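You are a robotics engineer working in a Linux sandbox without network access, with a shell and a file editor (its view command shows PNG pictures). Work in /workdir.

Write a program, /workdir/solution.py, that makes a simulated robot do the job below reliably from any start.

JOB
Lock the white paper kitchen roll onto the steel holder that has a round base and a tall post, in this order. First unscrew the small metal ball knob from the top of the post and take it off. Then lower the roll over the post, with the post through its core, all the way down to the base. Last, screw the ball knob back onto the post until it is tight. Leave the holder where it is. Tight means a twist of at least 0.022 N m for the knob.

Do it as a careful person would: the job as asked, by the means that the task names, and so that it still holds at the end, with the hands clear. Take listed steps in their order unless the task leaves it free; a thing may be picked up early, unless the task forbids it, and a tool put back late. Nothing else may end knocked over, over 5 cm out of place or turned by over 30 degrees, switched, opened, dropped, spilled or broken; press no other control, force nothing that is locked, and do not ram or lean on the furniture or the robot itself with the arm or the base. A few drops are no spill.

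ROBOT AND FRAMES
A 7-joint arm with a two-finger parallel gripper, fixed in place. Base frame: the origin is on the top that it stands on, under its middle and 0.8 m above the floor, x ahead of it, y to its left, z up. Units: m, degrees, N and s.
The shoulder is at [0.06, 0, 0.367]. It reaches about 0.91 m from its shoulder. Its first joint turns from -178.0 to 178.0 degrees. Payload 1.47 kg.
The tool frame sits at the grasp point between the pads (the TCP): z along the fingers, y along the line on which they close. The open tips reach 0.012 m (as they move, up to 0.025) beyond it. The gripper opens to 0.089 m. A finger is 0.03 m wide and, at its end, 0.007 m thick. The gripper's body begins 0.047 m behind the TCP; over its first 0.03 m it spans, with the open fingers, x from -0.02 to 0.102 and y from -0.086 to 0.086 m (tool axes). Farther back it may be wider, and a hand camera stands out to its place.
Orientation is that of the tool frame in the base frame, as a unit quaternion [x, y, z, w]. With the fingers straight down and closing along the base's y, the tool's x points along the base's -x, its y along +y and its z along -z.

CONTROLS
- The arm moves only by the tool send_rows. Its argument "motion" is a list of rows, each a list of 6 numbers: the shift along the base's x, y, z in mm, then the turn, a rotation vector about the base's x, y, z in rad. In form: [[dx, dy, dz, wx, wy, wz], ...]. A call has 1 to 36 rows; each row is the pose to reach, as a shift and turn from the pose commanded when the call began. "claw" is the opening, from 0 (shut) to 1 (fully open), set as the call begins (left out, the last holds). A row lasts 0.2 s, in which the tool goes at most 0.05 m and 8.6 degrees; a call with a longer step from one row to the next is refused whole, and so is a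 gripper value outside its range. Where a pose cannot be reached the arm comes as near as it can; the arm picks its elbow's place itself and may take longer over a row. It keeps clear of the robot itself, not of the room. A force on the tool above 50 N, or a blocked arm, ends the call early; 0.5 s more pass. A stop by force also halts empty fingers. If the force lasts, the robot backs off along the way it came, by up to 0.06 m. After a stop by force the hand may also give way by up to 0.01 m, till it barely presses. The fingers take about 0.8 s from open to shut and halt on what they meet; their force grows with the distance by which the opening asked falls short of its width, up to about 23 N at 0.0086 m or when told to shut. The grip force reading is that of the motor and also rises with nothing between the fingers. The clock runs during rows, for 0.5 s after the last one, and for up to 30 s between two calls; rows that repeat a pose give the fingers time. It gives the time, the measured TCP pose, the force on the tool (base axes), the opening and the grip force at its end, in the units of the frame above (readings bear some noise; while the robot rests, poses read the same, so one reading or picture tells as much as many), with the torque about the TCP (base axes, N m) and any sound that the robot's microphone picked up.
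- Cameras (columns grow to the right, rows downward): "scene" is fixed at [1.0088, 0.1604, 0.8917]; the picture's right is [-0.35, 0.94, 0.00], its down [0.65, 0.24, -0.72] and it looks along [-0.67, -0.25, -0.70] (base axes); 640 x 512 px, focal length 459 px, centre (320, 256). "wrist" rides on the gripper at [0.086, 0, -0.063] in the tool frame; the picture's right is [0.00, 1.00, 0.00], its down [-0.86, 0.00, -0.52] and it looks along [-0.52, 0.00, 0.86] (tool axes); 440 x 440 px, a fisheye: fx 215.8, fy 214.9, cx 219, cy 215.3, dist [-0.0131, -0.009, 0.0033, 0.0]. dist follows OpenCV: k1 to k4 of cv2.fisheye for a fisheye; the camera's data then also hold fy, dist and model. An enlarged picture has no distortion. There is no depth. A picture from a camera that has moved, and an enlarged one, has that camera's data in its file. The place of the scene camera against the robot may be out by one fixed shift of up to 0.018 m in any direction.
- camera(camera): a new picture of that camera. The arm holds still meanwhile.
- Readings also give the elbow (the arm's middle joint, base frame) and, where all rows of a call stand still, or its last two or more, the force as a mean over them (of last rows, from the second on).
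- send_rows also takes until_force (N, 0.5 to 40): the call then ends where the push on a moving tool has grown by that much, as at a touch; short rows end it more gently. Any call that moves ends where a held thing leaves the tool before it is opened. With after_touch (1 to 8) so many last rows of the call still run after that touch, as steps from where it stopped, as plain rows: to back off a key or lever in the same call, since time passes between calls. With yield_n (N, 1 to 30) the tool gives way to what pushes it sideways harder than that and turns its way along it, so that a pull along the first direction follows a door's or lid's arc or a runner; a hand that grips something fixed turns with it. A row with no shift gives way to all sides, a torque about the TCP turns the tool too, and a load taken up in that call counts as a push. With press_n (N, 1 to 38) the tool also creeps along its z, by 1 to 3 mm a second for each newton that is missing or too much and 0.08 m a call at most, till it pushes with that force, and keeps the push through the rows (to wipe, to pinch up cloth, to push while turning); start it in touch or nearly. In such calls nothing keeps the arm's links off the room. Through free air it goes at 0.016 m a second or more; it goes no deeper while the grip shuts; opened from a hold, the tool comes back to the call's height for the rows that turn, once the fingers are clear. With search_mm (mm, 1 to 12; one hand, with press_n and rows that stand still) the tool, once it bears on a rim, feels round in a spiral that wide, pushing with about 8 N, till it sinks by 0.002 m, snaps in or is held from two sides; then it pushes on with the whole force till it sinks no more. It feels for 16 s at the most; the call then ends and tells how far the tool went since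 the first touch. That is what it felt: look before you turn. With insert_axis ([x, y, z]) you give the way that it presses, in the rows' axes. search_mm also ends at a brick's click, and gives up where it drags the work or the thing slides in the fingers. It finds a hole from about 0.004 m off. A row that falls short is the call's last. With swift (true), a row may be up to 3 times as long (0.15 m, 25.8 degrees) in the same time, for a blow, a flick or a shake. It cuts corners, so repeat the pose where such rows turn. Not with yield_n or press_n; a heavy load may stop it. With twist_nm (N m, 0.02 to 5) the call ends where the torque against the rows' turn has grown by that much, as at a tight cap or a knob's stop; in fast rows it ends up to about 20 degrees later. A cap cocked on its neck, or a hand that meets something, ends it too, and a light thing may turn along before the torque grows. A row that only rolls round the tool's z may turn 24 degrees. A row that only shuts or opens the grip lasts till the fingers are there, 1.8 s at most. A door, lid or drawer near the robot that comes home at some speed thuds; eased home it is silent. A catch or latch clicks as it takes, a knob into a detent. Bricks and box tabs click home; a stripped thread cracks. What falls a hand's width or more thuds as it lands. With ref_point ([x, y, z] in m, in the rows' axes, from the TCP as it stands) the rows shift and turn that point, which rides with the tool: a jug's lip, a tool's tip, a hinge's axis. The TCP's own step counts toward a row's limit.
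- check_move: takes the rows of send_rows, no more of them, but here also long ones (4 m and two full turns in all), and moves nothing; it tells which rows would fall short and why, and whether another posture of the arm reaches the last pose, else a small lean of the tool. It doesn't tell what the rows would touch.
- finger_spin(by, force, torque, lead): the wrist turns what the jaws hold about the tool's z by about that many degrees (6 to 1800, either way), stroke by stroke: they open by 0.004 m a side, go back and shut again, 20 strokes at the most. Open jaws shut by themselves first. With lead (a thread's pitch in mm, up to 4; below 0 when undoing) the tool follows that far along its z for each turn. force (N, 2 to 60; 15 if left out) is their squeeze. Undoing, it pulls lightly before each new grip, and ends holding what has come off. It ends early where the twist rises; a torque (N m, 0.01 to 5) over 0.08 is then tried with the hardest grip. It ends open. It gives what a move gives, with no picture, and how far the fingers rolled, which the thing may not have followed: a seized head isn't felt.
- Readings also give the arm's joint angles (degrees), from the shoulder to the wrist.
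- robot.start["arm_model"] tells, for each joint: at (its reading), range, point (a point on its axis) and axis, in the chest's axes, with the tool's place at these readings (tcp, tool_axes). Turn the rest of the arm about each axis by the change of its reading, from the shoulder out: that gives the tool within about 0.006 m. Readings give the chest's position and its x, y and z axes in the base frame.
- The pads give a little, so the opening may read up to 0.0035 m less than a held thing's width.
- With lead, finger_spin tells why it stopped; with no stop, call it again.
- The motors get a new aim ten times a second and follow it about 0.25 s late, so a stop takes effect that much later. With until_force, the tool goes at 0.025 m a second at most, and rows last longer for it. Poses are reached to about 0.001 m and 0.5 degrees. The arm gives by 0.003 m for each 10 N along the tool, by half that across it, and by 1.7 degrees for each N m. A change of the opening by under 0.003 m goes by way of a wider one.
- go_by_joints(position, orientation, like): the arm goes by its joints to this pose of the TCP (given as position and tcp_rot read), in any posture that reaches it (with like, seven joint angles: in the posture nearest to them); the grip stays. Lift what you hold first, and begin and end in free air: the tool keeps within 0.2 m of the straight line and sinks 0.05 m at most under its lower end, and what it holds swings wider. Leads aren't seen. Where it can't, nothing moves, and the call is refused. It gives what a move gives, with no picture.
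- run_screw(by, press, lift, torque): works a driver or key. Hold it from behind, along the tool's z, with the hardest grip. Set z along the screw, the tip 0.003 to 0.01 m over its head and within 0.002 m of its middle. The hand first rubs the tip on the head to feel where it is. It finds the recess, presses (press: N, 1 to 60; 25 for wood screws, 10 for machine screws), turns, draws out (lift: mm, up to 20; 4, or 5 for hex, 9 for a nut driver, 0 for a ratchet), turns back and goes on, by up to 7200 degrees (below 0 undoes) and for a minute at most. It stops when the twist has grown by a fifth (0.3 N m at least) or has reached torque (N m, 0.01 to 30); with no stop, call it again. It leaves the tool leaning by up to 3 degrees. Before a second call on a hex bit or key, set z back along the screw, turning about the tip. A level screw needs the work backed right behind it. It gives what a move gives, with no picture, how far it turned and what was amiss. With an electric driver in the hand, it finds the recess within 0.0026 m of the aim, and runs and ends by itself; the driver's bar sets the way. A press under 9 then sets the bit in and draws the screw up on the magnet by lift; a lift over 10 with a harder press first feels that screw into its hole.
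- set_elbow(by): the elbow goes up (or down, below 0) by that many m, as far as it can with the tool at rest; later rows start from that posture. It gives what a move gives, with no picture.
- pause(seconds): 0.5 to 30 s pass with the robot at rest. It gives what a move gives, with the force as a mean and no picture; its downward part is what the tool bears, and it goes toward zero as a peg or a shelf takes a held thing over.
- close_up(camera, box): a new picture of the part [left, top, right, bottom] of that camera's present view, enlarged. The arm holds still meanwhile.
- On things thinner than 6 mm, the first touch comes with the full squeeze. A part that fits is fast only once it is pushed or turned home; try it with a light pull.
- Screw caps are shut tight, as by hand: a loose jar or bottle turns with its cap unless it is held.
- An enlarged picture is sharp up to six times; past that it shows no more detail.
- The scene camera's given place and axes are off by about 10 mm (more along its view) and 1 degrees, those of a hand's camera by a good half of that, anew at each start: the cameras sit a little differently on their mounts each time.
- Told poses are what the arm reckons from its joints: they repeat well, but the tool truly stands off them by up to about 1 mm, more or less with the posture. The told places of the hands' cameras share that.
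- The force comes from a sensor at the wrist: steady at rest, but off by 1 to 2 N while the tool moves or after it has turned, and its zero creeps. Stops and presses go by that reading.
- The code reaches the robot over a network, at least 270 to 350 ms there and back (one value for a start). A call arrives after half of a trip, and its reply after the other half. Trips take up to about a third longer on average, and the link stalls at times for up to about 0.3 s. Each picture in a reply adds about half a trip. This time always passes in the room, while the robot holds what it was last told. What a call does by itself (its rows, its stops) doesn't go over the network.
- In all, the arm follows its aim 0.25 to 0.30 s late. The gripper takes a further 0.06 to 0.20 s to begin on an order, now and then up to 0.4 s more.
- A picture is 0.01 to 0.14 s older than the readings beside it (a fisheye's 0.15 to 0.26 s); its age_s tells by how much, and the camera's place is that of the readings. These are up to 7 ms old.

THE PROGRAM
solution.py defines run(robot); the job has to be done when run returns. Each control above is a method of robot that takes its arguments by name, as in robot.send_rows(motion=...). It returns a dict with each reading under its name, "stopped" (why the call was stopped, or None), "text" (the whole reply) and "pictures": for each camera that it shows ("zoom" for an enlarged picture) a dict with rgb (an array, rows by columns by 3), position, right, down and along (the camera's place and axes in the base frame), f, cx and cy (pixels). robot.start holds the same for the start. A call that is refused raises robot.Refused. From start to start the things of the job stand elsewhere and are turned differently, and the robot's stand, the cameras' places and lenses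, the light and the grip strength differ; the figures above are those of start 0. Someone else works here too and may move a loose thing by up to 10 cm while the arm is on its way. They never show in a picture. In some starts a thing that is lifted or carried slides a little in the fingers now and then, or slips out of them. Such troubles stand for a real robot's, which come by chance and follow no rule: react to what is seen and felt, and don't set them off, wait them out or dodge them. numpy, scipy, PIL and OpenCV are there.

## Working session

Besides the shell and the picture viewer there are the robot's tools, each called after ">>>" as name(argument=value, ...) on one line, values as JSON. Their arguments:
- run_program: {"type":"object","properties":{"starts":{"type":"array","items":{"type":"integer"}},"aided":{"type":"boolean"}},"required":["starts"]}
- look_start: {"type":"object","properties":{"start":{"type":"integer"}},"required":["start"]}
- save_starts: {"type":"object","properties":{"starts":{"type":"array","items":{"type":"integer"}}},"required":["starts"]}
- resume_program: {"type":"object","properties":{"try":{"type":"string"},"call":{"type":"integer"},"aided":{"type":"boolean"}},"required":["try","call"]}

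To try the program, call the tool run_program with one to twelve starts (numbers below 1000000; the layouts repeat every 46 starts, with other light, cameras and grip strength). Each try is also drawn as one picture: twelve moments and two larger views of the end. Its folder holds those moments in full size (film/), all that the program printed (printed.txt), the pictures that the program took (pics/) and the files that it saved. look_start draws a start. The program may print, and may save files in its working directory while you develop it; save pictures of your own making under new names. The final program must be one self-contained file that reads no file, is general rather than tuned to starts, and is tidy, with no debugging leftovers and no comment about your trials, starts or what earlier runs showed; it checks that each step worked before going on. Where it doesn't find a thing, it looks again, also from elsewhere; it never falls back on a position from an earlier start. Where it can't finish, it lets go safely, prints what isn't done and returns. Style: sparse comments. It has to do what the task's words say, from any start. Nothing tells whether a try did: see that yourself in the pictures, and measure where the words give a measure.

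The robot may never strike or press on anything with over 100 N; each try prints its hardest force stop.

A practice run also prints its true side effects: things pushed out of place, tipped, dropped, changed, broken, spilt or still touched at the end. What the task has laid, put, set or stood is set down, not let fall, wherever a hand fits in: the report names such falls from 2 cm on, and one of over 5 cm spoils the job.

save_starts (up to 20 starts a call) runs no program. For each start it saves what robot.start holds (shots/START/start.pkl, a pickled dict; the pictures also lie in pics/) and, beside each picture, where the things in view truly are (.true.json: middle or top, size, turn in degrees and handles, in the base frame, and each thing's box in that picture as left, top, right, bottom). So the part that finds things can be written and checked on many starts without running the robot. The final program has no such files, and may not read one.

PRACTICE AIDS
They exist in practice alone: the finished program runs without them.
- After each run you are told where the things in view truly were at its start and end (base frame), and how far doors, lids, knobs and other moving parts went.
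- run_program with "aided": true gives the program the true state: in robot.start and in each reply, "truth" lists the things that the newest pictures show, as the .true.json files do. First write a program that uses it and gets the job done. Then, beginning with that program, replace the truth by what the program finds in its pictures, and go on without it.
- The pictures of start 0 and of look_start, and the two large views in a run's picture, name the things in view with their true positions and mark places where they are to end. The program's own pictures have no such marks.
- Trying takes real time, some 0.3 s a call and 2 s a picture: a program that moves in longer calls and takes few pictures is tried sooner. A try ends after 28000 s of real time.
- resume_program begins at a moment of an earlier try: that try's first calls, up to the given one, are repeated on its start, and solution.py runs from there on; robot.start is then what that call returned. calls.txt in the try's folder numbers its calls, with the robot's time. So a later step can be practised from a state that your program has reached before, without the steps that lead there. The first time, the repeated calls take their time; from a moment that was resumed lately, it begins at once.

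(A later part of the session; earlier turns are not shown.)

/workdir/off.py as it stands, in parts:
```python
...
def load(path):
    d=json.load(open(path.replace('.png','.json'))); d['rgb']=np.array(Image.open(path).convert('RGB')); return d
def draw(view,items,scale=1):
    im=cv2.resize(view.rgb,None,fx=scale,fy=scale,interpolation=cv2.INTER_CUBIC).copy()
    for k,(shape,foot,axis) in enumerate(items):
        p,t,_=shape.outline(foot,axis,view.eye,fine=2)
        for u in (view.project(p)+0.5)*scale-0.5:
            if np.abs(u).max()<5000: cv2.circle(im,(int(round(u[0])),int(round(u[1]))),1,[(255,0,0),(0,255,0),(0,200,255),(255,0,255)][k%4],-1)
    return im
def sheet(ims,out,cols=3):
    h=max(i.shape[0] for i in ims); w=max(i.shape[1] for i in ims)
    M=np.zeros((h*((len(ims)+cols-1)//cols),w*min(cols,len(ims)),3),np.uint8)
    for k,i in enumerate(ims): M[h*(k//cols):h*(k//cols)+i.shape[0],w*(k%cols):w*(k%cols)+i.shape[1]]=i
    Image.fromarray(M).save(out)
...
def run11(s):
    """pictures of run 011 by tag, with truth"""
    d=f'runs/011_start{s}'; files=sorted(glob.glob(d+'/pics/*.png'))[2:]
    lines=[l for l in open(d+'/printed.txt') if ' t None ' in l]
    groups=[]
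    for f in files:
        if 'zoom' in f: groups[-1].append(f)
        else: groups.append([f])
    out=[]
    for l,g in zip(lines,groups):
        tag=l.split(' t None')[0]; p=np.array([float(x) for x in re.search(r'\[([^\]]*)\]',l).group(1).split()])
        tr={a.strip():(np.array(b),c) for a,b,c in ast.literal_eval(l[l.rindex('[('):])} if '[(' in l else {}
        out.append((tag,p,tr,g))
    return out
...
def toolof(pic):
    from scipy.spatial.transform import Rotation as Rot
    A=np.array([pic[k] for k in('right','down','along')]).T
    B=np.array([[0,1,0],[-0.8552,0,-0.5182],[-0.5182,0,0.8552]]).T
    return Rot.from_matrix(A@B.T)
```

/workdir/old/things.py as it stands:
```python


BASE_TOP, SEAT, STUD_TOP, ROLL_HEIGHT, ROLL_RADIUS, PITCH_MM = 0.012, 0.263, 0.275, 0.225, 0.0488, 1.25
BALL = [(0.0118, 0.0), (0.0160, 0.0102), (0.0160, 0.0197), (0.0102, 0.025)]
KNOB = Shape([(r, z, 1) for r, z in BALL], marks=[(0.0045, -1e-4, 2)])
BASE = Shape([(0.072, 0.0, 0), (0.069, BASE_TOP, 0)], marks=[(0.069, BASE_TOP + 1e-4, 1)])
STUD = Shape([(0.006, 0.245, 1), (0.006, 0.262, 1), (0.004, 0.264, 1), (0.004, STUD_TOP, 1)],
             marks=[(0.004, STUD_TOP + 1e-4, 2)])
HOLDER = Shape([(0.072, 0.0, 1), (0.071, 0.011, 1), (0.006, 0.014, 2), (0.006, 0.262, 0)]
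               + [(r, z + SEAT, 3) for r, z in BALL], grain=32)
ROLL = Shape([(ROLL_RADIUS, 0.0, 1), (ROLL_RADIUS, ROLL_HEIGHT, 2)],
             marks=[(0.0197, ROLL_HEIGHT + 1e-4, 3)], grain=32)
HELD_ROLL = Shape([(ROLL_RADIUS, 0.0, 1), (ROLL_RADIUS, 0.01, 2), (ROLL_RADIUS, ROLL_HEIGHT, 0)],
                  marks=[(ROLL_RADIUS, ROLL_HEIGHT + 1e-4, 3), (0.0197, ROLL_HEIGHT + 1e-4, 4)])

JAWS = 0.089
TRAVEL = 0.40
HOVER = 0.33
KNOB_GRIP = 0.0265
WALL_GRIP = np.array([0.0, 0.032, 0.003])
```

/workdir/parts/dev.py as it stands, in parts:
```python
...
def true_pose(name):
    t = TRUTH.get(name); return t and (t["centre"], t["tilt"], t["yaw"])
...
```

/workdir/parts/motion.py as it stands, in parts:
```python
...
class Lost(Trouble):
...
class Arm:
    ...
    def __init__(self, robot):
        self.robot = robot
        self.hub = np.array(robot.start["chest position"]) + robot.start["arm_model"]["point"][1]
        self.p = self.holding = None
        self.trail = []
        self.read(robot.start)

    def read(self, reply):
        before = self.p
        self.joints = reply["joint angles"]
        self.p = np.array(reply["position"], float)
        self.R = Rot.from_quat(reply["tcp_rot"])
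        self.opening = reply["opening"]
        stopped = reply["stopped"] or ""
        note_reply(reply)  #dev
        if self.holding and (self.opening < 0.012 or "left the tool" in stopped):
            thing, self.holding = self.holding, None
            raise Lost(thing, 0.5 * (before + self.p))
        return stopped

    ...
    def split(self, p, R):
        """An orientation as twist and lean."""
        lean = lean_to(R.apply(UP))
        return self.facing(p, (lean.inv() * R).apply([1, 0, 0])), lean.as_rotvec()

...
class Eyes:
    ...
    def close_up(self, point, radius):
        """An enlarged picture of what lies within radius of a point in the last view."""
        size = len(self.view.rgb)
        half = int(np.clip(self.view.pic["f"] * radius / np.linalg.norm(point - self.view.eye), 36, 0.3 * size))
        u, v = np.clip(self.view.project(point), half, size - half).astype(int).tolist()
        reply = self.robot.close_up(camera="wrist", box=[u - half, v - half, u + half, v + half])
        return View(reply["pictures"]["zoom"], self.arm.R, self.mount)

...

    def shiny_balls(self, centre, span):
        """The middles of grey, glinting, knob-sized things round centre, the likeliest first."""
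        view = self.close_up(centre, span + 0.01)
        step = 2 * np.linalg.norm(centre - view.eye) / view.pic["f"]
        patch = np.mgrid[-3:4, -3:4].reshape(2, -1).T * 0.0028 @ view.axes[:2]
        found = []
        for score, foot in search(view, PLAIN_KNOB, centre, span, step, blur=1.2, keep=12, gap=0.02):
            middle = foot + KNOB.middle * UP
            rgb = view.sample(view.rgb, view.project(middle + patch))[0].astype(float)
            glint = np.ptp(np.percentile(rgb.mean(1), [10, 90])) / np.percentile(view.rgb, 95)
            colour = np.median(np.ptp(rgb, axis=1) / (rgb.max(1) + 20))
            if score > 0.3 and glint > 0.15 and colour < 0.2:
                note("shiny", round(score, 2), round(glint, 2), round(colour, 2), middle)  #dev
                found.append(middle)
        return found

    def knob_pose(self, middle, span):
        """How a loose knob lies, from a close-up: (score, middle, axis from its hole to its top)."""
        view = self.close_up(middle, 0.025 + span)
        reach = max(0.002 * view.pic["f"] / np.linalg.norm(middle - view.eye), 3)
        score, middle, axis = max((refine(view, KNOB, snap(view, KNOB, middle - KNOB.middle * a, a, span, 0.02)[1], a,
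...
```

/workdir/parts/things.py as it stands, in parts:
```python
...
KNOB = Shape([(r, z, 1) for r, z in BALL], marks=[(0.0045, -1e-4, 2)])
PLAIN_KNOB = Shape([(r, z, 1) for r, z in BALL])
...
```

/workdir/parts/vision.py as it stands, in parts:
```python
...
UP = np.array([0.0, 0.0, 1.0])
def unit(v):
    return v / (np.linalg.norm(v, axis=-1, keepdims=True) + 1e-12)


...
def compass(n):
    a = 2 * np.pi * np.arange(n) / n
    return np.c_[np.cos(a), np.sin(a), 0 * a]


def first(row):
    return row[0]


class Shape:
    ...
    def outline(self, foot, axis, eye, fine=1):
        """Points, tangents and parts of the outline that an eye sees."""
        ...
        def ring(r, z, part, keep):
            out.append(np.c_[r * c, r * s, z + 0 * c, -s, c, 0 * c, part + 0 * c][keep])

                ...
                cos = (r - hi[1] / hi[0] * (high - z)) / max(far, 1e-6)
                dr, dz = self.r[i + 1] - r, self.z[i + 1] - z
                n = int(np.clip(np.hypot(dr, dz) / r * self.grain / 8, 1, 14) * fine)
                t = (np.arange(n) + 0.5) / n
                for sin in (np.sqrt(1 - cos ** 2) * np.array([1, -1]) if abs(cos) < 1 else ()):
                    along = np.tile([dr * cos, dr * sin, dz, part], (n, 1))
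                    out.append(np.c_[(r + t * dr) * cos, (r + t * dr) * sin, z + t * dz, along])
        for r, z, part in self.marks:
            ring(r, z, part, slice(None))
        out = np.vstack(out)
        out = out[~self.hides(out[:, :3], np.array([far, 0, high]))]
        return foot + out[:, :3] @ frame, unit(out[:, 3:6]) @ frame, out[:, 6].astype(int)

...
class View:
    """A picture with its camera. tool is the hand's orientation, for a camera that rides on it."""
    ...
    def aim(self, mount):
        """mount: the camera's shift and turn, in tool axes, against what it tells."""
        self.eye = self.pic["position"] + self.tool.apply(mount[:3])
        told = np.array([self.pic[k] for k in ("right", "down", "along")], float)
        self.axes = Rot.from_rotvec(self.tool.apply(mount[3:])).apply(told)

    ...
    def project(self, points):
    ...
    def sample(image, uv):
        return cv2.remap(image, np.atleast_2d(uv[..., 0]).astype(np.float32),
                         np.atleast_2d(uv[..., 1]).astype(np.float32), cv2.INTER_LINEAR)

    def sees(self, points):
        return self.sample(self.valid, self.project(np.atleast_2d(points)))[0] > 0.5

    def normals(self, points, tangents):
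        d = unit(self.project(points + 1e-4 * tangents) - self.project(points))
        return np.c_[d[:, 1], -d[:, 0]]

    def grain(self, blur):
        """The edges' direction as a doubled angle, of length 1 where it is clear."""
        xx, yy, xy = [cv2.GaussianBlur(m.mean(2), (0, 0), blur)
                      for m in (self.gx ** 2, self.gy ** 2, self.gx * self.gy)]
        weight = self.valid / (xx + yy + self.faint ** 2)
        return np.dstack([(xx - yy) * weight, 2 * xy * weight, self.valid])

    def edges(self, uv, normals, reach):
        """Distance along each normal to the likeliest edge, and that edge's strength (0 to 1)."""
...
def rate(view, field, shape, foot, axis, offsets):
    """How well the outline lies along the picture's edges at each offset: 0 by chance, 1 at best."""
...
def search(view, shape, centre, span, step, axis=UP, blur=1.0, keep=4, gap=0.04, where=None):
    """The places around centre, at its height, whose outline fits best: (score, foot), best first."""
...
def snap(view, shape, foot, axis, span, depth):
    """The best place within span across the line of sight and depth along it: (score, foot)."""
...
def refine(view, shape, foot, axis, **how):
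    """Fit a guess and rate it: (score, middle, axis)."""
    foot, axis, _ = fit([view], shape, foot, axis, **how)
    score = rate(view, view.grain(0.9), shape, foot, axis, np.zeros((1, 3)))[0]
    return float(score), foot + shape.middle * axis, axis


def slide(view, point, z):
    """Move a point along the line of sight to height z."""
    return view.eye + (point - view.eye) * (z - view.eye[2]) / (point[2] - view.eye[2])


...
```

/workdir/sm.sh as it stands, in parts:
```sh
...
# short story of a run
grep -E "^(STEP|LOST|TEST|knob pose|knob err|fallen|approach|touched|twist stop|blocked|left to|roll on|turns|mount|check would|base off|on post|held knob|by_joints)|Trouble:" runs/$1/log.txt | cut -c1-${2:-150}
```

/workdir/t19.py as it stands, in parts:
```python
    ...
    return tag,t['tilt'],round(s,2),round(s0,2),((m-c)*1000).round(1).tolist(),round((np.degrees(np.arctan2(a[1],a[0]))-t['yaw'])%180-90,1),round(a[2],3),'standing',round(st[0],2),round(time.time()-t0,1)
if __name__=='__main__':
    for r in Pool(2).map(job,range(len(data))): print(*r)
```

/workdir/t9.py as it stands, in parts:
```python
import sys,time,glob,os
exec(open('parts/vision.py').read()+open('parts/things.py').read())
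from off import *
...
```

```bash
cd /workdir && ls runs/024_start8/pics | tr '\n' ' ' | sed 's/[0-9]*_[a-z]*.json //g' | cut -c1-700; echo; cat > t22.py <<'E'
import sys,re,glob,pickle
from off import *
exec(open('parts/vision.py').read()+open('parts/things.py').read())
def arr(s): return np.array([float(x) for x in s.replace(',',' ').split()])
data=[]
for d in sorted(glob.glob('runs/024_start*')):
    L=open(d+'/log.txt').read()
    mount=arr(re.search(r'^mount \[([^\]]*)\]',L,re.M).group(1))
    files=sorted(glob.glob(d+'/pics/*.png')); zs=[]
    for f in files:
        if 'wrist' in f: w=f
        if 'zoom' in f: zs.append((f,w,json.load(open(f.replace('.png','.json')))))
    k=0
    for m in re.finditer(r'^knob pose (\S+) \[([^\]]*)\] \[([^\]]*)\] \(\[([^\]]*)\], (\S+),',L,re.M):
        sc,mid,ax,tr=float(m[1]),arr(m[2]),arr(m[3]),arr(m[4])
        best=None
        for j in range(k,len(zs)):
            f,w,pic=zs[j]
            q=(mid-pic['position'])@np.array([pic[x] for x in('right','down','along')]).T
            if q[2]<0.03: continue
            uv=np.array([pic['cx'],pic['cy']])+pic['f']*q[:2]/q[2]
            im=Image.open(f).size
            if np.abs(uv/im-0.5).max()>0.3: continue
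            v=View(load(f),toolof(load(w)),mount)
            s=rate(v,v.grain(0.9),KNOB,mid-KNOB.middle*unit(ax),unit(ax),np.zeros((1,3)))[0]
            if abs(s-sc)<0.05: best=(j,v,s); break
        if best is None: print(d,'no pic',sc); continue
        k=best[0]+1
        true=np.linalg.norm(unit(mid-best[1].eye)-unit(tr-best[1].eye))<0.04
        data.append((d[-7:],zs[best[0]][0],zs[best[0]][1],mount,sc,mid,unit(ax),tr,true))
pickle.dump(data,open('kp.pkl','wb')); print(len(data),sum(x[-1] for x in data))
E
python3 t22.py
```

```text
000_scene.png 000_wrist.png 002_scene.png 005_wrist.png 007_wrist.png 008_zoom.png 009_zoom.png 012_wrist.png 013_zoom.png 014_zoom.png 016_wrist.png 017_zoom.png 018_zoom.png 020_scene.png 024_wrist.png 028_wrist.png 029_zoom.png 051_wrist.png 052_zoom.png 053_zoom.png 056_wrist.png 057_zoom.png 060_wrist.png 061_zoom.png 062_zoom.png 063_zoom.png 064_zoom.png 066_wrist.png 071_wrist.png 072_zoom.png 077_wrist.png 082_wrist.png 083_zoom.png 

31 21
```

```bash
cd /workdir && cat > t23.py <<'E'
import pickle
from off import *
exec(open('parts/vision.py').read()+open('parts/things.py').read())
data=pickle.load(open('kp.pkl','rb'))
def feats(v,mid,ax):
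    pts,tan,part=PLAIN_KNOB.outline(mid-KNOB.middle*ax,ax,v.eye,fine=2)
    uv=v.project(pts); n=v.normals(pts,tan); c=v.project(mid)
    gap,st=v.edges(uv,n,3)
    hit=(np.abs(gap)<max(2,0.0008*v.pic['f']/np.linalg.norm(mid-v.eye)))&(st>0.3)
    sec=((np.arctan2(*(uv-c).T)+np.pi)/(2*np.pi)*8).astype(int)%8
    sh=sorted(hit[sec==k].mean() if (sec==k).any() else 0 for k in range(8))
    disc=np.array([(x,y) for x in range(-8,9) for y in range(-8,9) if x*x+y*y<=66])*0.00135
    rgb=v.sample(v.rgb,v.project(mid+disc@v.axes[:2]))[0].astype(float); g=rgb.mean(1)/np.percentile(v.rgb.mean(2),95)
    return np.round([np.mean(sh[:3]),np.mean(sh),np.subtract(*np.percentile(g,[90,10])),np.mean((g>0.35)&(g<0.82)),np.median(np.ptp(rgb,axis=1)/(rgb.max(1)+20))],2)
if __name__=='__main__':
    ims=[]
    for tag,f,w,mount,sc,mid,ax,tr,true in sorted(data,key=lambda d:d[-1]):
        v=View(load(f),toolof(load(w)),mount)
        print(tag,f[-12:-9],true,sc,round(np.linalg.norm(mid-v.eye),2),feats(v,mid,ax),np.round(mid-tr,3) if true else mid)
        ims.append(cv2.resize(draw(v,[(KNOB,mid-KNOB.middle*ax,ax)]),(190,190),interpolation=cv2.INTER_AREA))
    sheet(ims,'a.png',8)
E
python3 t23.py
```

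```text
start15 167 False 0.52 0.46 [0.22 0.62 0.67 0.36 0.08] [ 0.2626 -0.0848  0.0447]
start15 170 False 0.58 0.54 [0.11 0.52 0.09 1.   0.1 ] [ 0.1956  0.078  -0.0214]
start26 101 False 0.74 0.48 [0.35 0.68 0.1  0.04 0.09] [-0.0941  0.4338 -0.0208]
start26 102 False 0.73 0.47 [0.33 0.67 0.11 0.06 0.1 ] [-0.0929  0.4985 -0.0185]
_start4 104 False 0.43 0.52 [0.06 0.39 0.47 0.14 0.03] [ 0.5365 -0.1475 -0.014 ]
_start8 062 False 0.51 0.23 [0.11 0.54 0.47 0.73 0.02] [ 0.6107 -0.0261  0.268 ]
_start8 063 False 0.54 0.23 [0.18 0.55 0.6  0.19 0.1 ] [ 0.6244 -0.0656  0.2576]
_start8 064 False 0.68 0.25 [0.22 0.59 0.6  0.42 0.11] [0.6569 0.0388 0.2357]
_start8 072 False 0.64 0.13 [0.4  0.69 0.27 0.38 0.78] [0.6501 0.0204 0.2505]
_start8 083 False 0.55 0.15 [0.   0.33 0.03 0.   0.03] [0.6563 0.0106 0.2453]
_start0 091 True 0.89 0.48 [0.81 0.93 0.49 0.78 0.02] [-0.003 -0.002 -0.013]
_start0 101 True 0.8 0.16 [0.91 0.97 0.66 0.8  0.03] [-0.     0.    -0.001]
start15 094 True 0.82 0.49 [0.88 0.96 0.37 0.85 0.08] [-0.006 -0.003 -0.025]
start15 102 True 0.71 0.16 [0.82 0.91 0.77 0.62 0.07] [-0.001 -0.001 -0.001]
start15 116 True 0.84 0.49 [0.82 0.93 0.36 0.84 0.08] [-0.006 -0.002 -0.026]
start15 125 True 0.69 0.16 [0.79 0.91 0.73 0.61 0.07] [-0.002 -0.001 -0.001]
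start15 137 True 0.84 0.49 [0.74 0.89 0.37 0.83 0.08] [-0.006 -0.002 -0.026]
start15 146 True 0.68 0.16 [0.78 0.91 0.77 0.62 0.07] [-0.001 -0.001 -0.001]
start15 159 True 0.5 0.5 [0.26 0.47 0.74 0.56 0.07] [-0.009 -0.006 -0.038]
start15 169 True 0.74 0.48 [0.52 0.76 0.55 0.77 0.08] [ 0.003  0.002 -0.022]
start15 178 True 0.74 0.16 [0.63 0.84 0.17 0.95 0.1 ] [-0.001 -0.    -0.001]
start15 202 True 0.78 0.49 [0.77 0.9  0.41 0.88 0.1 ] [-0.005 -0.004 -0.026]
start15 211 True 0.8 0.16 [0.91 0.97 0.73 0.77 0.09] [-0.001 -0.001 -0.   ]
start26 100 True 0.81 0.47 [0.69 0.82 0.61 0.6  0.08] [ 0.004  0.001 -0.021]
start26 111 True 0.79 0.15 [0.81 0.93 0.8  0.6  0.07] [ 0.     0.    -0.001]
_start4 103 True 0.87 0.48 [0.79 0.91 0.58 0.7  0.01] [-0.005  0.002 -0.023]
_start4 112 True 0.8 0.15 [0.81 0.93 0.58 0.81 0.03] [-0.001  0.    -0.001]
_start6 123 True 0.91 0.47 [0.9  0.96 0.32 0.9  0.04] [-0.001 -0.001 -0.001]
_start6 132 True 0.88 0.16 [0.95 0.98 0.73 0.72 0.04] [ 0.    -0.001 -0.   ]
_start6 145 True 0.91 0.47 [0.74 0.9  0.29 0.92 0.05] [-0.001 -0.001 -0.001]
_start6 155 True 0.82 0.16 [0.93 0.97 0.75 0.72 0.04] [-0.001 -0.    -0.001]
```

View /workdir/a.png

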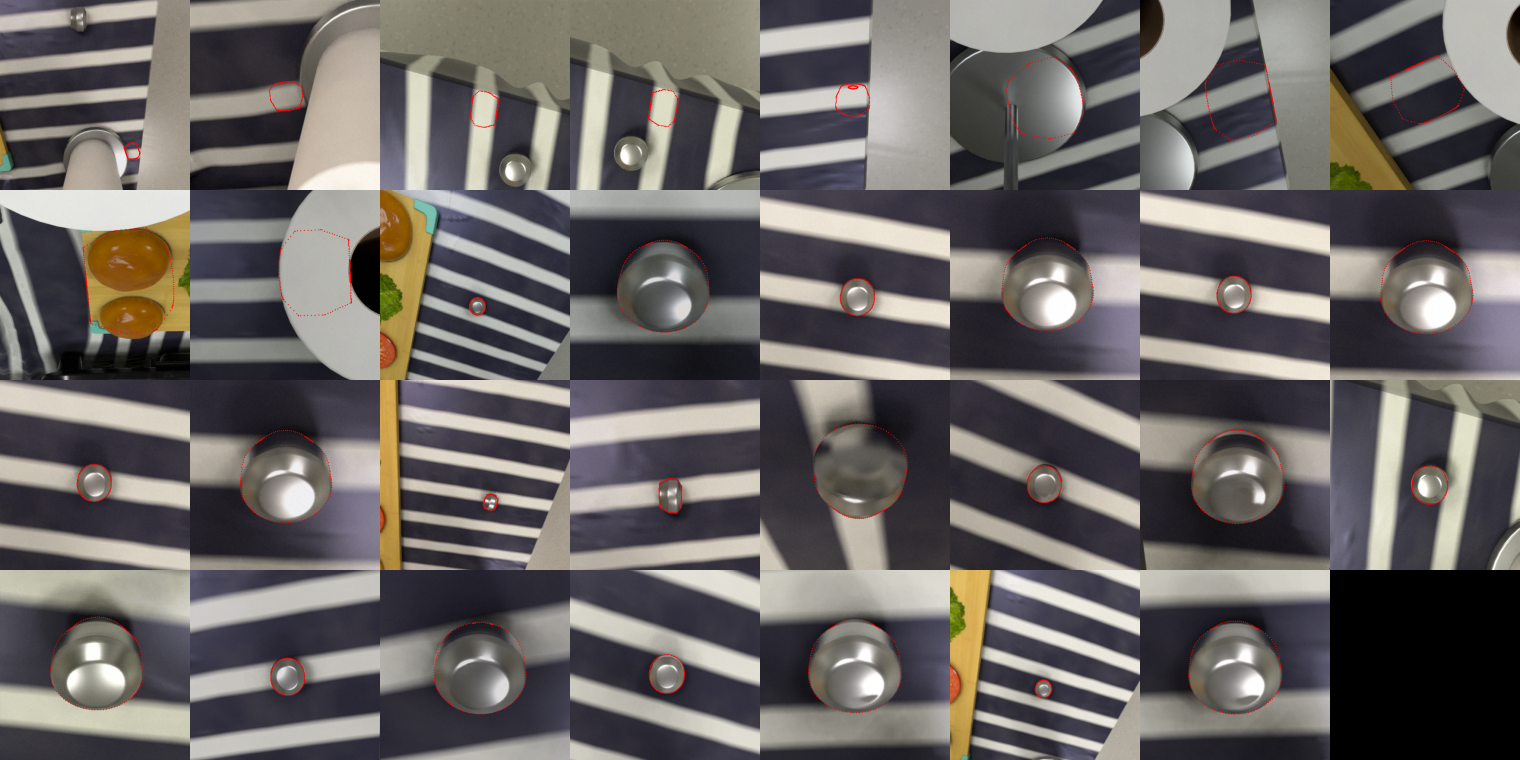

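```bash
cd /workdir && grep -B6 -A3 "^LOST" runs/024_start8/log.txt | cut -c1-260; cat > t24.py <<'E'
from off import *
exec(open('parts/vision.py').read()+open('parts/things.py').read())
mount=np.array([-0.0068,0.0038,0.0074,-0.0094,0.0015,-0.0011]); c=np.array([0.274,0.199,0.034])
ims=[]
for f in sorted(glob.glob('runs/024_start8/pics/*.png')):
    if 'scene' in f or int(f[-14:].split('_')[0].split('/')[-1])<50: continue
    if 'wrist' in f: w=f
    v=View(load(f),toolof(load(w)),mount)
    if v.sees(c)[0]:
        u=v.project(c).astype(int); h=int(v.pic['f']*0.06/np.linalg.norm(c-v.eye)); print(f,u,h)
        ims.append(cv2.resize(v.rgb[max(u[1]-h,0):u[1]+h,max(u[0]-h,0):u[0]+h],(300,300),interpolation=cv2.INTER_CUBIC))
sheet(ims,'a.png',5)
E
python3 t24.py
```

```text
  . 231.7 [0.442, 0.0436, 0.3015] J [79, -36, -63, 134, -35, 68, -172] F [-0.27, -0.3, 0.09] T -0.01 op 0.0308    
  . 234.2 [0.4418, 0.0432, 0.3132] J [84, -43, -64, 132, -40, 74, -168] F [-0.3, 0.0, -0.6] T -0.01 op 0.0308    
approach 33 -2.7352 0.0985
    (np.float64(-89.99999999999997), array([ 0., -0.,  0.])) [0.32   0.136  0.0185]
  . 236.9 [0.442, 0.044, 0.3306] J [77, -37, -60, 131, -33, 73, -142] F [-0.2, 0.1, -0.6] T 0.0 op 0.0308    
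  . 239.4 [0.375, 0.105, 0.3294] J [68, -38, -42, 141, -26, 71, -101] F [0.2, -0.1, -0.3] T 0.0 op 0.0 stopped in row 9: the held thing left the tool; the commande   [('stand', [0.443, 0.043, 0.138], 0, 171.0), ('roll', [0.661, -0.024, 0.113], 0, 60.0), ('knob
LOST [0.4085 0.0745 0.    ]
  . 241.4 [0.3749, 0.1051, 0.4001] J [68, -38, -37, 131, -22, 82, -102] F [0.3, 0.4, -0.2] T 0.01 op 0.0    
  . 244.4 [0.375, 0.105, 0.3999] J [68, -38, -37, 131, -22, 82, -102] F [0.3, 0.21, -0.2] T 0.01 op 0.0884    
  . 247.6 [0.4449, 0.0488, 0.4001] J [32, -19, -22, 123, -7, 75, 7] F [0.4, 0.4, -0.5] T 0.03 op 0.0884    
runs/024_start8/pics/051_wrist.png [132 221] 28
runs/024_start8/pics/056_wrist.png [148 212] 25
runs/024_start8/pics/060_wrist.png [182 287] 19
runs/024_start8/pics/066_wrist.png [350 225] 20
runs/024_start8/pics/071_wrist.png [370 194] 23
runs/024_start8/pics/077_wrist.png [140 259] 20
```

View /workdir/a.png

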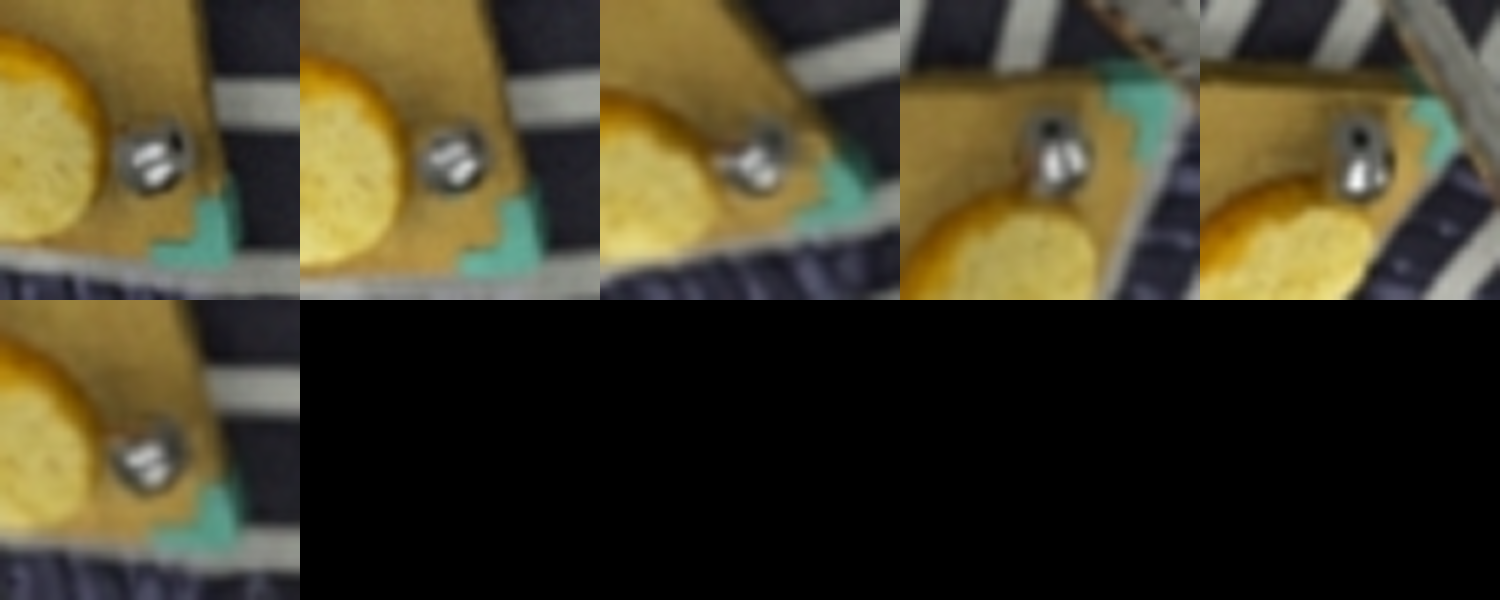

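```bash
cd /workdir && cp -r parts old/parts_024 && python3 - <<'E'
import re
def sub(path,a,b):
    s=open(path).read(); assert s.count(a)==1,(path,a,s.count(a)); open(path,'w').write(s.replace(a,b))
V,M,J='parts/vision.py','parts/motion.py','parts/job.py'
sub(V,'''def slide(view, point, z):''','''def ringed(view, shape, foot, axis):
    """The share of the outline that lies on an edge, on its worst three eighths."""
    points, tangents, _ = shape.outline(foot, axis, view.eye, fine=2)
    uv = view.project(points)
    gap, strength = view.edges(uv, view.normals(points, tangents), 3)
    hits = (np.abs(gap) < max(2, 0.0008 * view.pic["f"] / np.linalg.norm(foot - view.eye))) & (strength > 0.3)
    round_it = np.argsort(np.arctan2(*(uv - uv.mean(0)).T))
    return np.sort([eighth.mean() for eighth in np.array_split(hits[round_it], 8)])[:3].mean()


def steely(view, middle):
    """Whether the patch round a point is grey and mottled, like polished steel."""
    disc = np.mgrid[-8:9, -8:9].reshape(2, -1).T * 0.00135
    disc = disc[np.linalg.norm(disc, axis=1) < 0.011]
    rgb = view.sample(view.rgb, view.project(middle + disc @ view.axes[:2]))[0].astype(float)
    tone = rgb.mean(1) / np.percentile(view.rgb.mean(2), 95)
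    colour = np.median(np.ptp(rgb, axis=1) / (rgb.max(1) + 20))
    note("steely", np.round([np.ptp(np.percentile(tone, [5, 95])), np.mean((tone > 0.35) & (tone < 0.82)), colour], 2), middle)  #dev
    return np.ptp(np.percentile(tone, [5, 95])) > 0.13 and np.mean((tone > 0.35) & (tone < 0.82)) > 0.28 and colour < 0.3


def slide(view, point, z):''')
sub(M,'''        before = self.p
''','')
sub(M,'Lost(thing, 0.5 * (before + self.p))','Lost(thing, self.p)')
sub(M,'self.p = self.holding = None','self.holding = None')
s=open(M).read()
a=s.index('    def shiny_balls'); 
s=s[:a]+'''    def shiny_balls(self, centre, span):
        """The middles of steely, knob-sized things round centre, the likeliest first."""
        view = self.close_up(centre, span + 0.01)
        step = 2 * np.linalg.norm(centre - view.eye) / view.pic["f"]
        found = search(view, PLAIN_KNOB, centre, span, step, blur=1.2, keep=14, gap=0.02)
        note("shiny", [round(score, 2) for score, _ in found])  #dev
        return [foot + KNOB.middle * UP for score, foot in found if score > 0.3 and steely(view, foot + KNOB.middle * UP)]

    def knob_pose(self, middle, span):
        """How a loose knob lies, from a close-up: (score, middle, axis from its hole to its top)."""
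        view = self.close_up(middle, 0.025 + span)
        reach = max(0.002 * view.pic["f"] / np.linalg.norm(middle - view.eye), 3)
        score, middle, axis = max((refine(view, KNOB, snap(view, KNOB, middle - KNOB.middle * a, a, span, 0.02)[1], a,
                                          shift=[0.006] * 3, tilt=2 if a[2] else 8, reach=reach)
                                   for a in [UP, -UP, *compass(16)]), key=first)
        all_round = ringed(view, PLAIN_KNOB, middle - KNOB.middle * axis, axis)
        note("knob pose", round(score, 2), round(all_round, 2), middle, axis, true_pose("knob"))  #dev
        score = 0.5 * (score + all_round) * steely(view, middle)
        return score, middle, unit(axis * (UP if abs(axis[2]) > 0.7 else 1 - UP))
'''
open(M,'w').write(s)
E
cat > t25.py <<'E'
import pickle
from off import *
def note(*a): print('   ',*a[:2],end='')
exec(open('parts/vision.py').read()+open('parts/things.py').read())
for tag,f,w,mount,sc,mid,ax,tr,true in sorted(pickle.load(open('kp.pkl','rb')),key=lambda d:d[-1]):
    v=View(load(f),toolof(load(w)),mount); r=ringed(v,PLAIN_KNOB,mid-KNOB.middle*ax,ax)
    print(' ',tag,f[-12:-9],true,sc,round(r,2),round(0.5*(sc+r)*steely(v,mid),2))
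mount=np.array([-0.0068,0.0038,0.0074,-0.0094,0.0015,-0.0011]); c=np.array([0.274,0.199,0.034])
for n in ('051','056','060','066'):
    w=f'runs/024_start8/pics/{n}_wrist.png'; print(steely(View(load(w),toolof(load(w)),mount),c))
E
python3 t25.py; grep -B12 -A6 "^knob pose 0.5 " runs/024_start15/log.txt | grep -v "^  \." | cut -c1-170
```

```text
    steely [0.68 0.36 0.08]  start15 167 False 0.52 0.19 0.35
    steely [0.13 1.   0.1 ]  start15 170 False 0.58 0.19 0.38
    steely [0.17 0.04 0.09]  start26 101 False 0.74 0.38 0.0
    steely [0.19 0.06 0.1 ]  start26 102 False 0.73 0.35 0.0
    steely [0.7  0.14 0.03]  _start4 104 False 0.43 0.07 0.0
    steely [0.57 0.73 0.02]  _start8 062 False 0.51 0.19 0.35
    steely [0.62 0.19 0.1 ]  _start8 063 False 0.54 0.19 0.0
    steely [0.61 0.42 0.11]  _start8 064 False 0.68 0.18 0.43
    steely [0.29 0.38 0.78]  _start8 072 False 0.64 0.35 0.0
    steely [0.04 0.   0.03]  _start8 083 False 0.55 0.0 0.0
    steely [0.6  0.78 0.02]  _start0 091 True 0.89 0.83 0.86
    steely [0.8  0.8  0.03]  _start0 101 True 0.8 0.94 0.87
    steely [0.56 0.85 0.08]  start15 094 True 0.82 0.88 0.85
    steely [0.79 0.62 0.07]  start15 102 True 0.71 0.8 0.76
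    steely [0.56 0.84 0.08]  start15 116 True 0.84 0.8 0.82
    steely [0.76 0.61 0.07]  start15 125 True 0.69 0.8 0.75
    steely [0.58 0.83 0.08]  start15 137 True 0.84 0.7 0.77
    steely [0.8  0.62 0.07]  start15 146 True 0.68 0.78 0.73
    steely [0.81 0.56 0.07]  start15 159 True 0.5 0.19 0.35
    steely [0.64 0.77 0.08]  start15 169 True 0.74 0.57 0.65
    steely [0.26 0.95 0.1 ]  start15 178 True 0.74 0.65 0.7
    steely [0.61 0.88 0.1 ]  start15 202 True 0.78 0.76 0.77
    steely [0.97 0.77 0.09]  start15 211 True 0.8 0.92 0.86
    steely [0.64 0.6  0.08]  start26 100 True 0.81 0.71 0.76
    steely [0.83 0.6  0.07]  start26 111 True 0.79 0.84 0.82
    steely [0.63 0.7  0.01]  _start4 103 True 0.87 0.76 0.82
    steely [0.79 0.81 0.03]  _start4 112 True 0.8 0.81 0.81
    steely [0.48 0.9  0.04]  _start6 123 True 0.91 0.88 0.9
    steely [0.75 0.72 0.04]  _start6 132 True 0.88 0.96 0.92
    steely [0.4  0.92 0.05]  _start6 145 True 0.91 0.76 0.84
    steely [0.79 0.72 0.04]  _start6 155 True 0.82 0.92 0.87
    steely [0.67 0.69 0.04]True
    steely [0.56 0.77 0.04]True
    steely [0.49 0.79 0.08]True
    steely [0.63 0.75 0.04]True
LOST [0.4811 0.0476 0.    ]
shiny 0.47 0.73 0.08 [0.4746 0.0133 0.0125]
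knob pose 0.5 [ 0.4662  0.01   -0.0215] [ 0.0773  0.997  -0.0051] ([0.475, 0.016, 0.016], 90, 177.0)
shiny 0.46 0.67 0.08 [ 0.2534 -0.0927  0.0125]
shiny 0.43 0.56 0.09 [0.4755 0.0164 0.0125]
shiny 0.37 0.22 0.1 [0.2072 0.0683 0.0125]
shiny 0.33 0.35 0.12 [ 0.1887 -0.0872  0.0125]
```

```bash
cd /workdir && cat > t26.py <<'E'
import pickle
from off import *
def note(*a): pass
exec(open('parts/vision.py').read()+open('parts/things.py').read())
D=[d for d in pickle.load(open('kp.pkl','rb')) if d[0]=='start15' and d[1][-12:-9] in('159','169')]
ims=[]
for tag,f,w,mount,sc,mid,ax,tr,true in D:
    f=f.replace('159','160'); v=View(load(f),toolof(load(w)),mount); print(f,ax,mid)
    ims+=[v.rgb,draw(v,[(KNOB,mid-KNOB.middle*ax,ax)])]
    middle=np.array([0.4746,0.0133,0.0125]); span=0.005
    reach=max(0.002*v.pic['f']/np.linalg.norm(middle-v.eye),3)
    R=[refine(v,KNOB,snap(v,KNOB,middle-KNOB.middle*a,a,span,0.02)[1],a,shift=[0.006]*3,tilt=2 if a[2] else 8,reach=reach) for a in [UP,-UP,*compass(16)]]
    for s,m,a in sorted(R,key=first)[::-1][:5]: print(round(s,2),round(ringed(v,PLAIN_KNOB,m-KNOB.middle*a,a),2),np.round(m,3),np.round(a,2))
sheet([cv2.resize(i[100:340,100:340],(380,380)) for i in ims],'a.png',4)
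E
python3 t26.py
```

```text
runs/024_start15/pics/160_zoom.png [ 0.0772996   0.99699487 -0.00509997] [ 0.4662  0.01   -0.0215]
0.5 0.21 [ 0.466  0.01  -0.022] [ 0.08  1.   -0.  ]
0.45 0.13 [ 0.471  0.008 -0.015] [-1.    0.03  0.06]
0.44 0.12 [ 0.467  0.008 -0.012] [ 0.02 -0.01 -1.  ]
0.43 0.22 [0.474 0.014 0.012] [-0.36  0.93  0.04]
0.42 0.21 [0.474 0.012 0.011] [0. 0. 1.]
runs/024_start15/pics/169_zoom.png [-0.0387016  -0.9991412   0.01480061] [ 0.478   0.0182 -0.0064]
0.74 0.6 [ 0.478  0.018 -0.006] [-0.04 -1.    0.01]
0.64 0.42 [0.476 0.018 0.006] [0.04 1.   0.02]
0.49 0.3 [ 0.48   0.021 -0.023] [-0.3  -0.95  0.  ]
0.48 0.35 [ 0.477  0.016 -0.009] [-0. -0.  1.]
0.45 0.2 [0.472 0.015 0.033] [-0.94  0.35  0.03]
```

View /workdir/a.png

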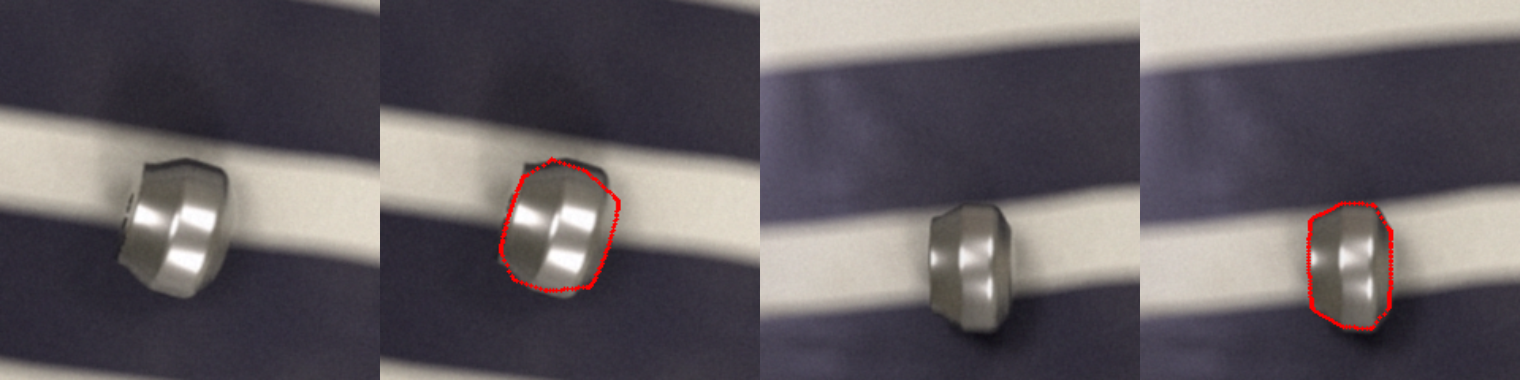

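```bash
cd /workdir && python3 - <<'E'
def sub(path,a,b):
    s=open(path).read(); assert s.count(a)==1,(path,a,s.count(a)); open(path,'w').write(s.replace(a,b))
sub('parts/vision.py','''            ring(r, z, part, slice(None))
''','''            if abs(high - z) > 0.3 * far:
                ring(r, z, part, slice(None))
''')
E
python3 t26.py; cat t17.py | head -30
```

```text
runs/024_start15/pics/160_zoom.png [ 0.0772996   0.99699487 -0.00509997] [ 0.4662  0.01   -0.0215]
0.65 0.6 [ 0.466  0.01  -0.02 ] [-0.05 -1.    0.01]
0.5 0.21 [ 0.466  0.01  -0.022] [ 0.08  1.   -0.  ]
0.44 0.04 [0.473 0.016 0.005] [0.91 0.41 0.02]
0.44 0.12 [ 0.467  0.008 -0.012] [ 0.02 -0.01 -1.  ]
0.44 0.22 [0.472 0.014 0.003] [1.   0.08 0.02]
runs/024_start15/pics/169_zoom.png [-0.0387016  -0.9991412   0.01480061] [ 0.478   0.0182 -0.0064]
0.74 0.6 [ 0.478  0.018 -0.006] [-0.04 -1.    0.01]
0.61 0.38 [ 0.476  0.018 -0.   ] [0.04 1.   0.  ]
0.54 0.28 [ 0.48   0.021 -0.022] [0.28 0.96 0.  ]
0.49 0.3 [ 0.48   0.021 -0.023] [-0.3  -0.95  0.  ]
0.48 0.35 [ 0.477  0.016 -0.009] [-0. -0.  1.]
from solution import *
from off import *
import pickle,time
from multiprocessing import Pool
M=np.array([-0.0002,0.0051,-0.0052,-0.0015,0.0024,-0.0014])
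def axis_of(tag,t):
    if t['tilt']>150: return -UP
    a=np.radians(t['yaw']-90); return np.array([np.cos(a),np.sin(a),0])*(-1 if t['yaw']==-147 else 1)
tip=[(tag,View(pic,Rot.from_quat(q),M),np.array(t['centre']),axis_of(tag,t)) for tag,pic,q,t in pickle.load(open('tip.pkl','rb')) if tag!='held']
old=[('up',v,foot+0.0125*UP,UP) for f,v,foot,R,tcp in pickle.load(open('knobs.pkl','rb')) if foot[2]<0.02]
def level(n,full=360): return [np.array([np.cos(a),np.sin(a),0]) for a in np.radians(np.arange(n)*full/n)]
def classify(v,c,span=0.005,depth=0.01):
    out=[]; px=v.pic['f']/np.linalg.norm(c-v.eye); field=v.grain(0.9)
    for a in [UP,-UP]+level(16):
        s,f=snap(v,KNOB,c-KNOB.middle*a,a,span,depth)
        f,a2,sh=fit([v],KNOB,f,a,shift=[depth/2]*3,tilt=2 if a[2] else 8,reach=max(0.002*px,3))
        out.append((float(rate(v,field,KNOB,f,a2,np.zeros((1,3)))[0]),f+KNOB.middle*a2,a2))
    out.sort(key=lambda o:-o[0]); return out
def job(k):
    tag,v,c,ax=(tip+old)[k]; t=time.time()
    if tag.endswith('far'):
        res=[]
        for axes in ([UP],[UP,-UP]+level(6)):
            al=[]
            for a in axes:
                step=2*np.linalg.norm(c-v.eye)/v.pic['f']
                al+=[(s,f+KNOB.middle*a) for s,f in search(v,KNOB,at(c,0.0145)+[0.01,0.013,0]-KNOB.middle*a,0.15,step,axis=a,blur=1.2,gap=0.02)]
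            res.append((round(max([s for s,p in al if apart(p,c)<0.01],default=0),2),round(max(s for s,p in al if apart(p,c)>0.02),2)))
        return tag,'true/false',res,round(time.time()-t,1)
    o=classify(v,c+[0.002,-0.002,0.002]); s,p,a=o[0]
```

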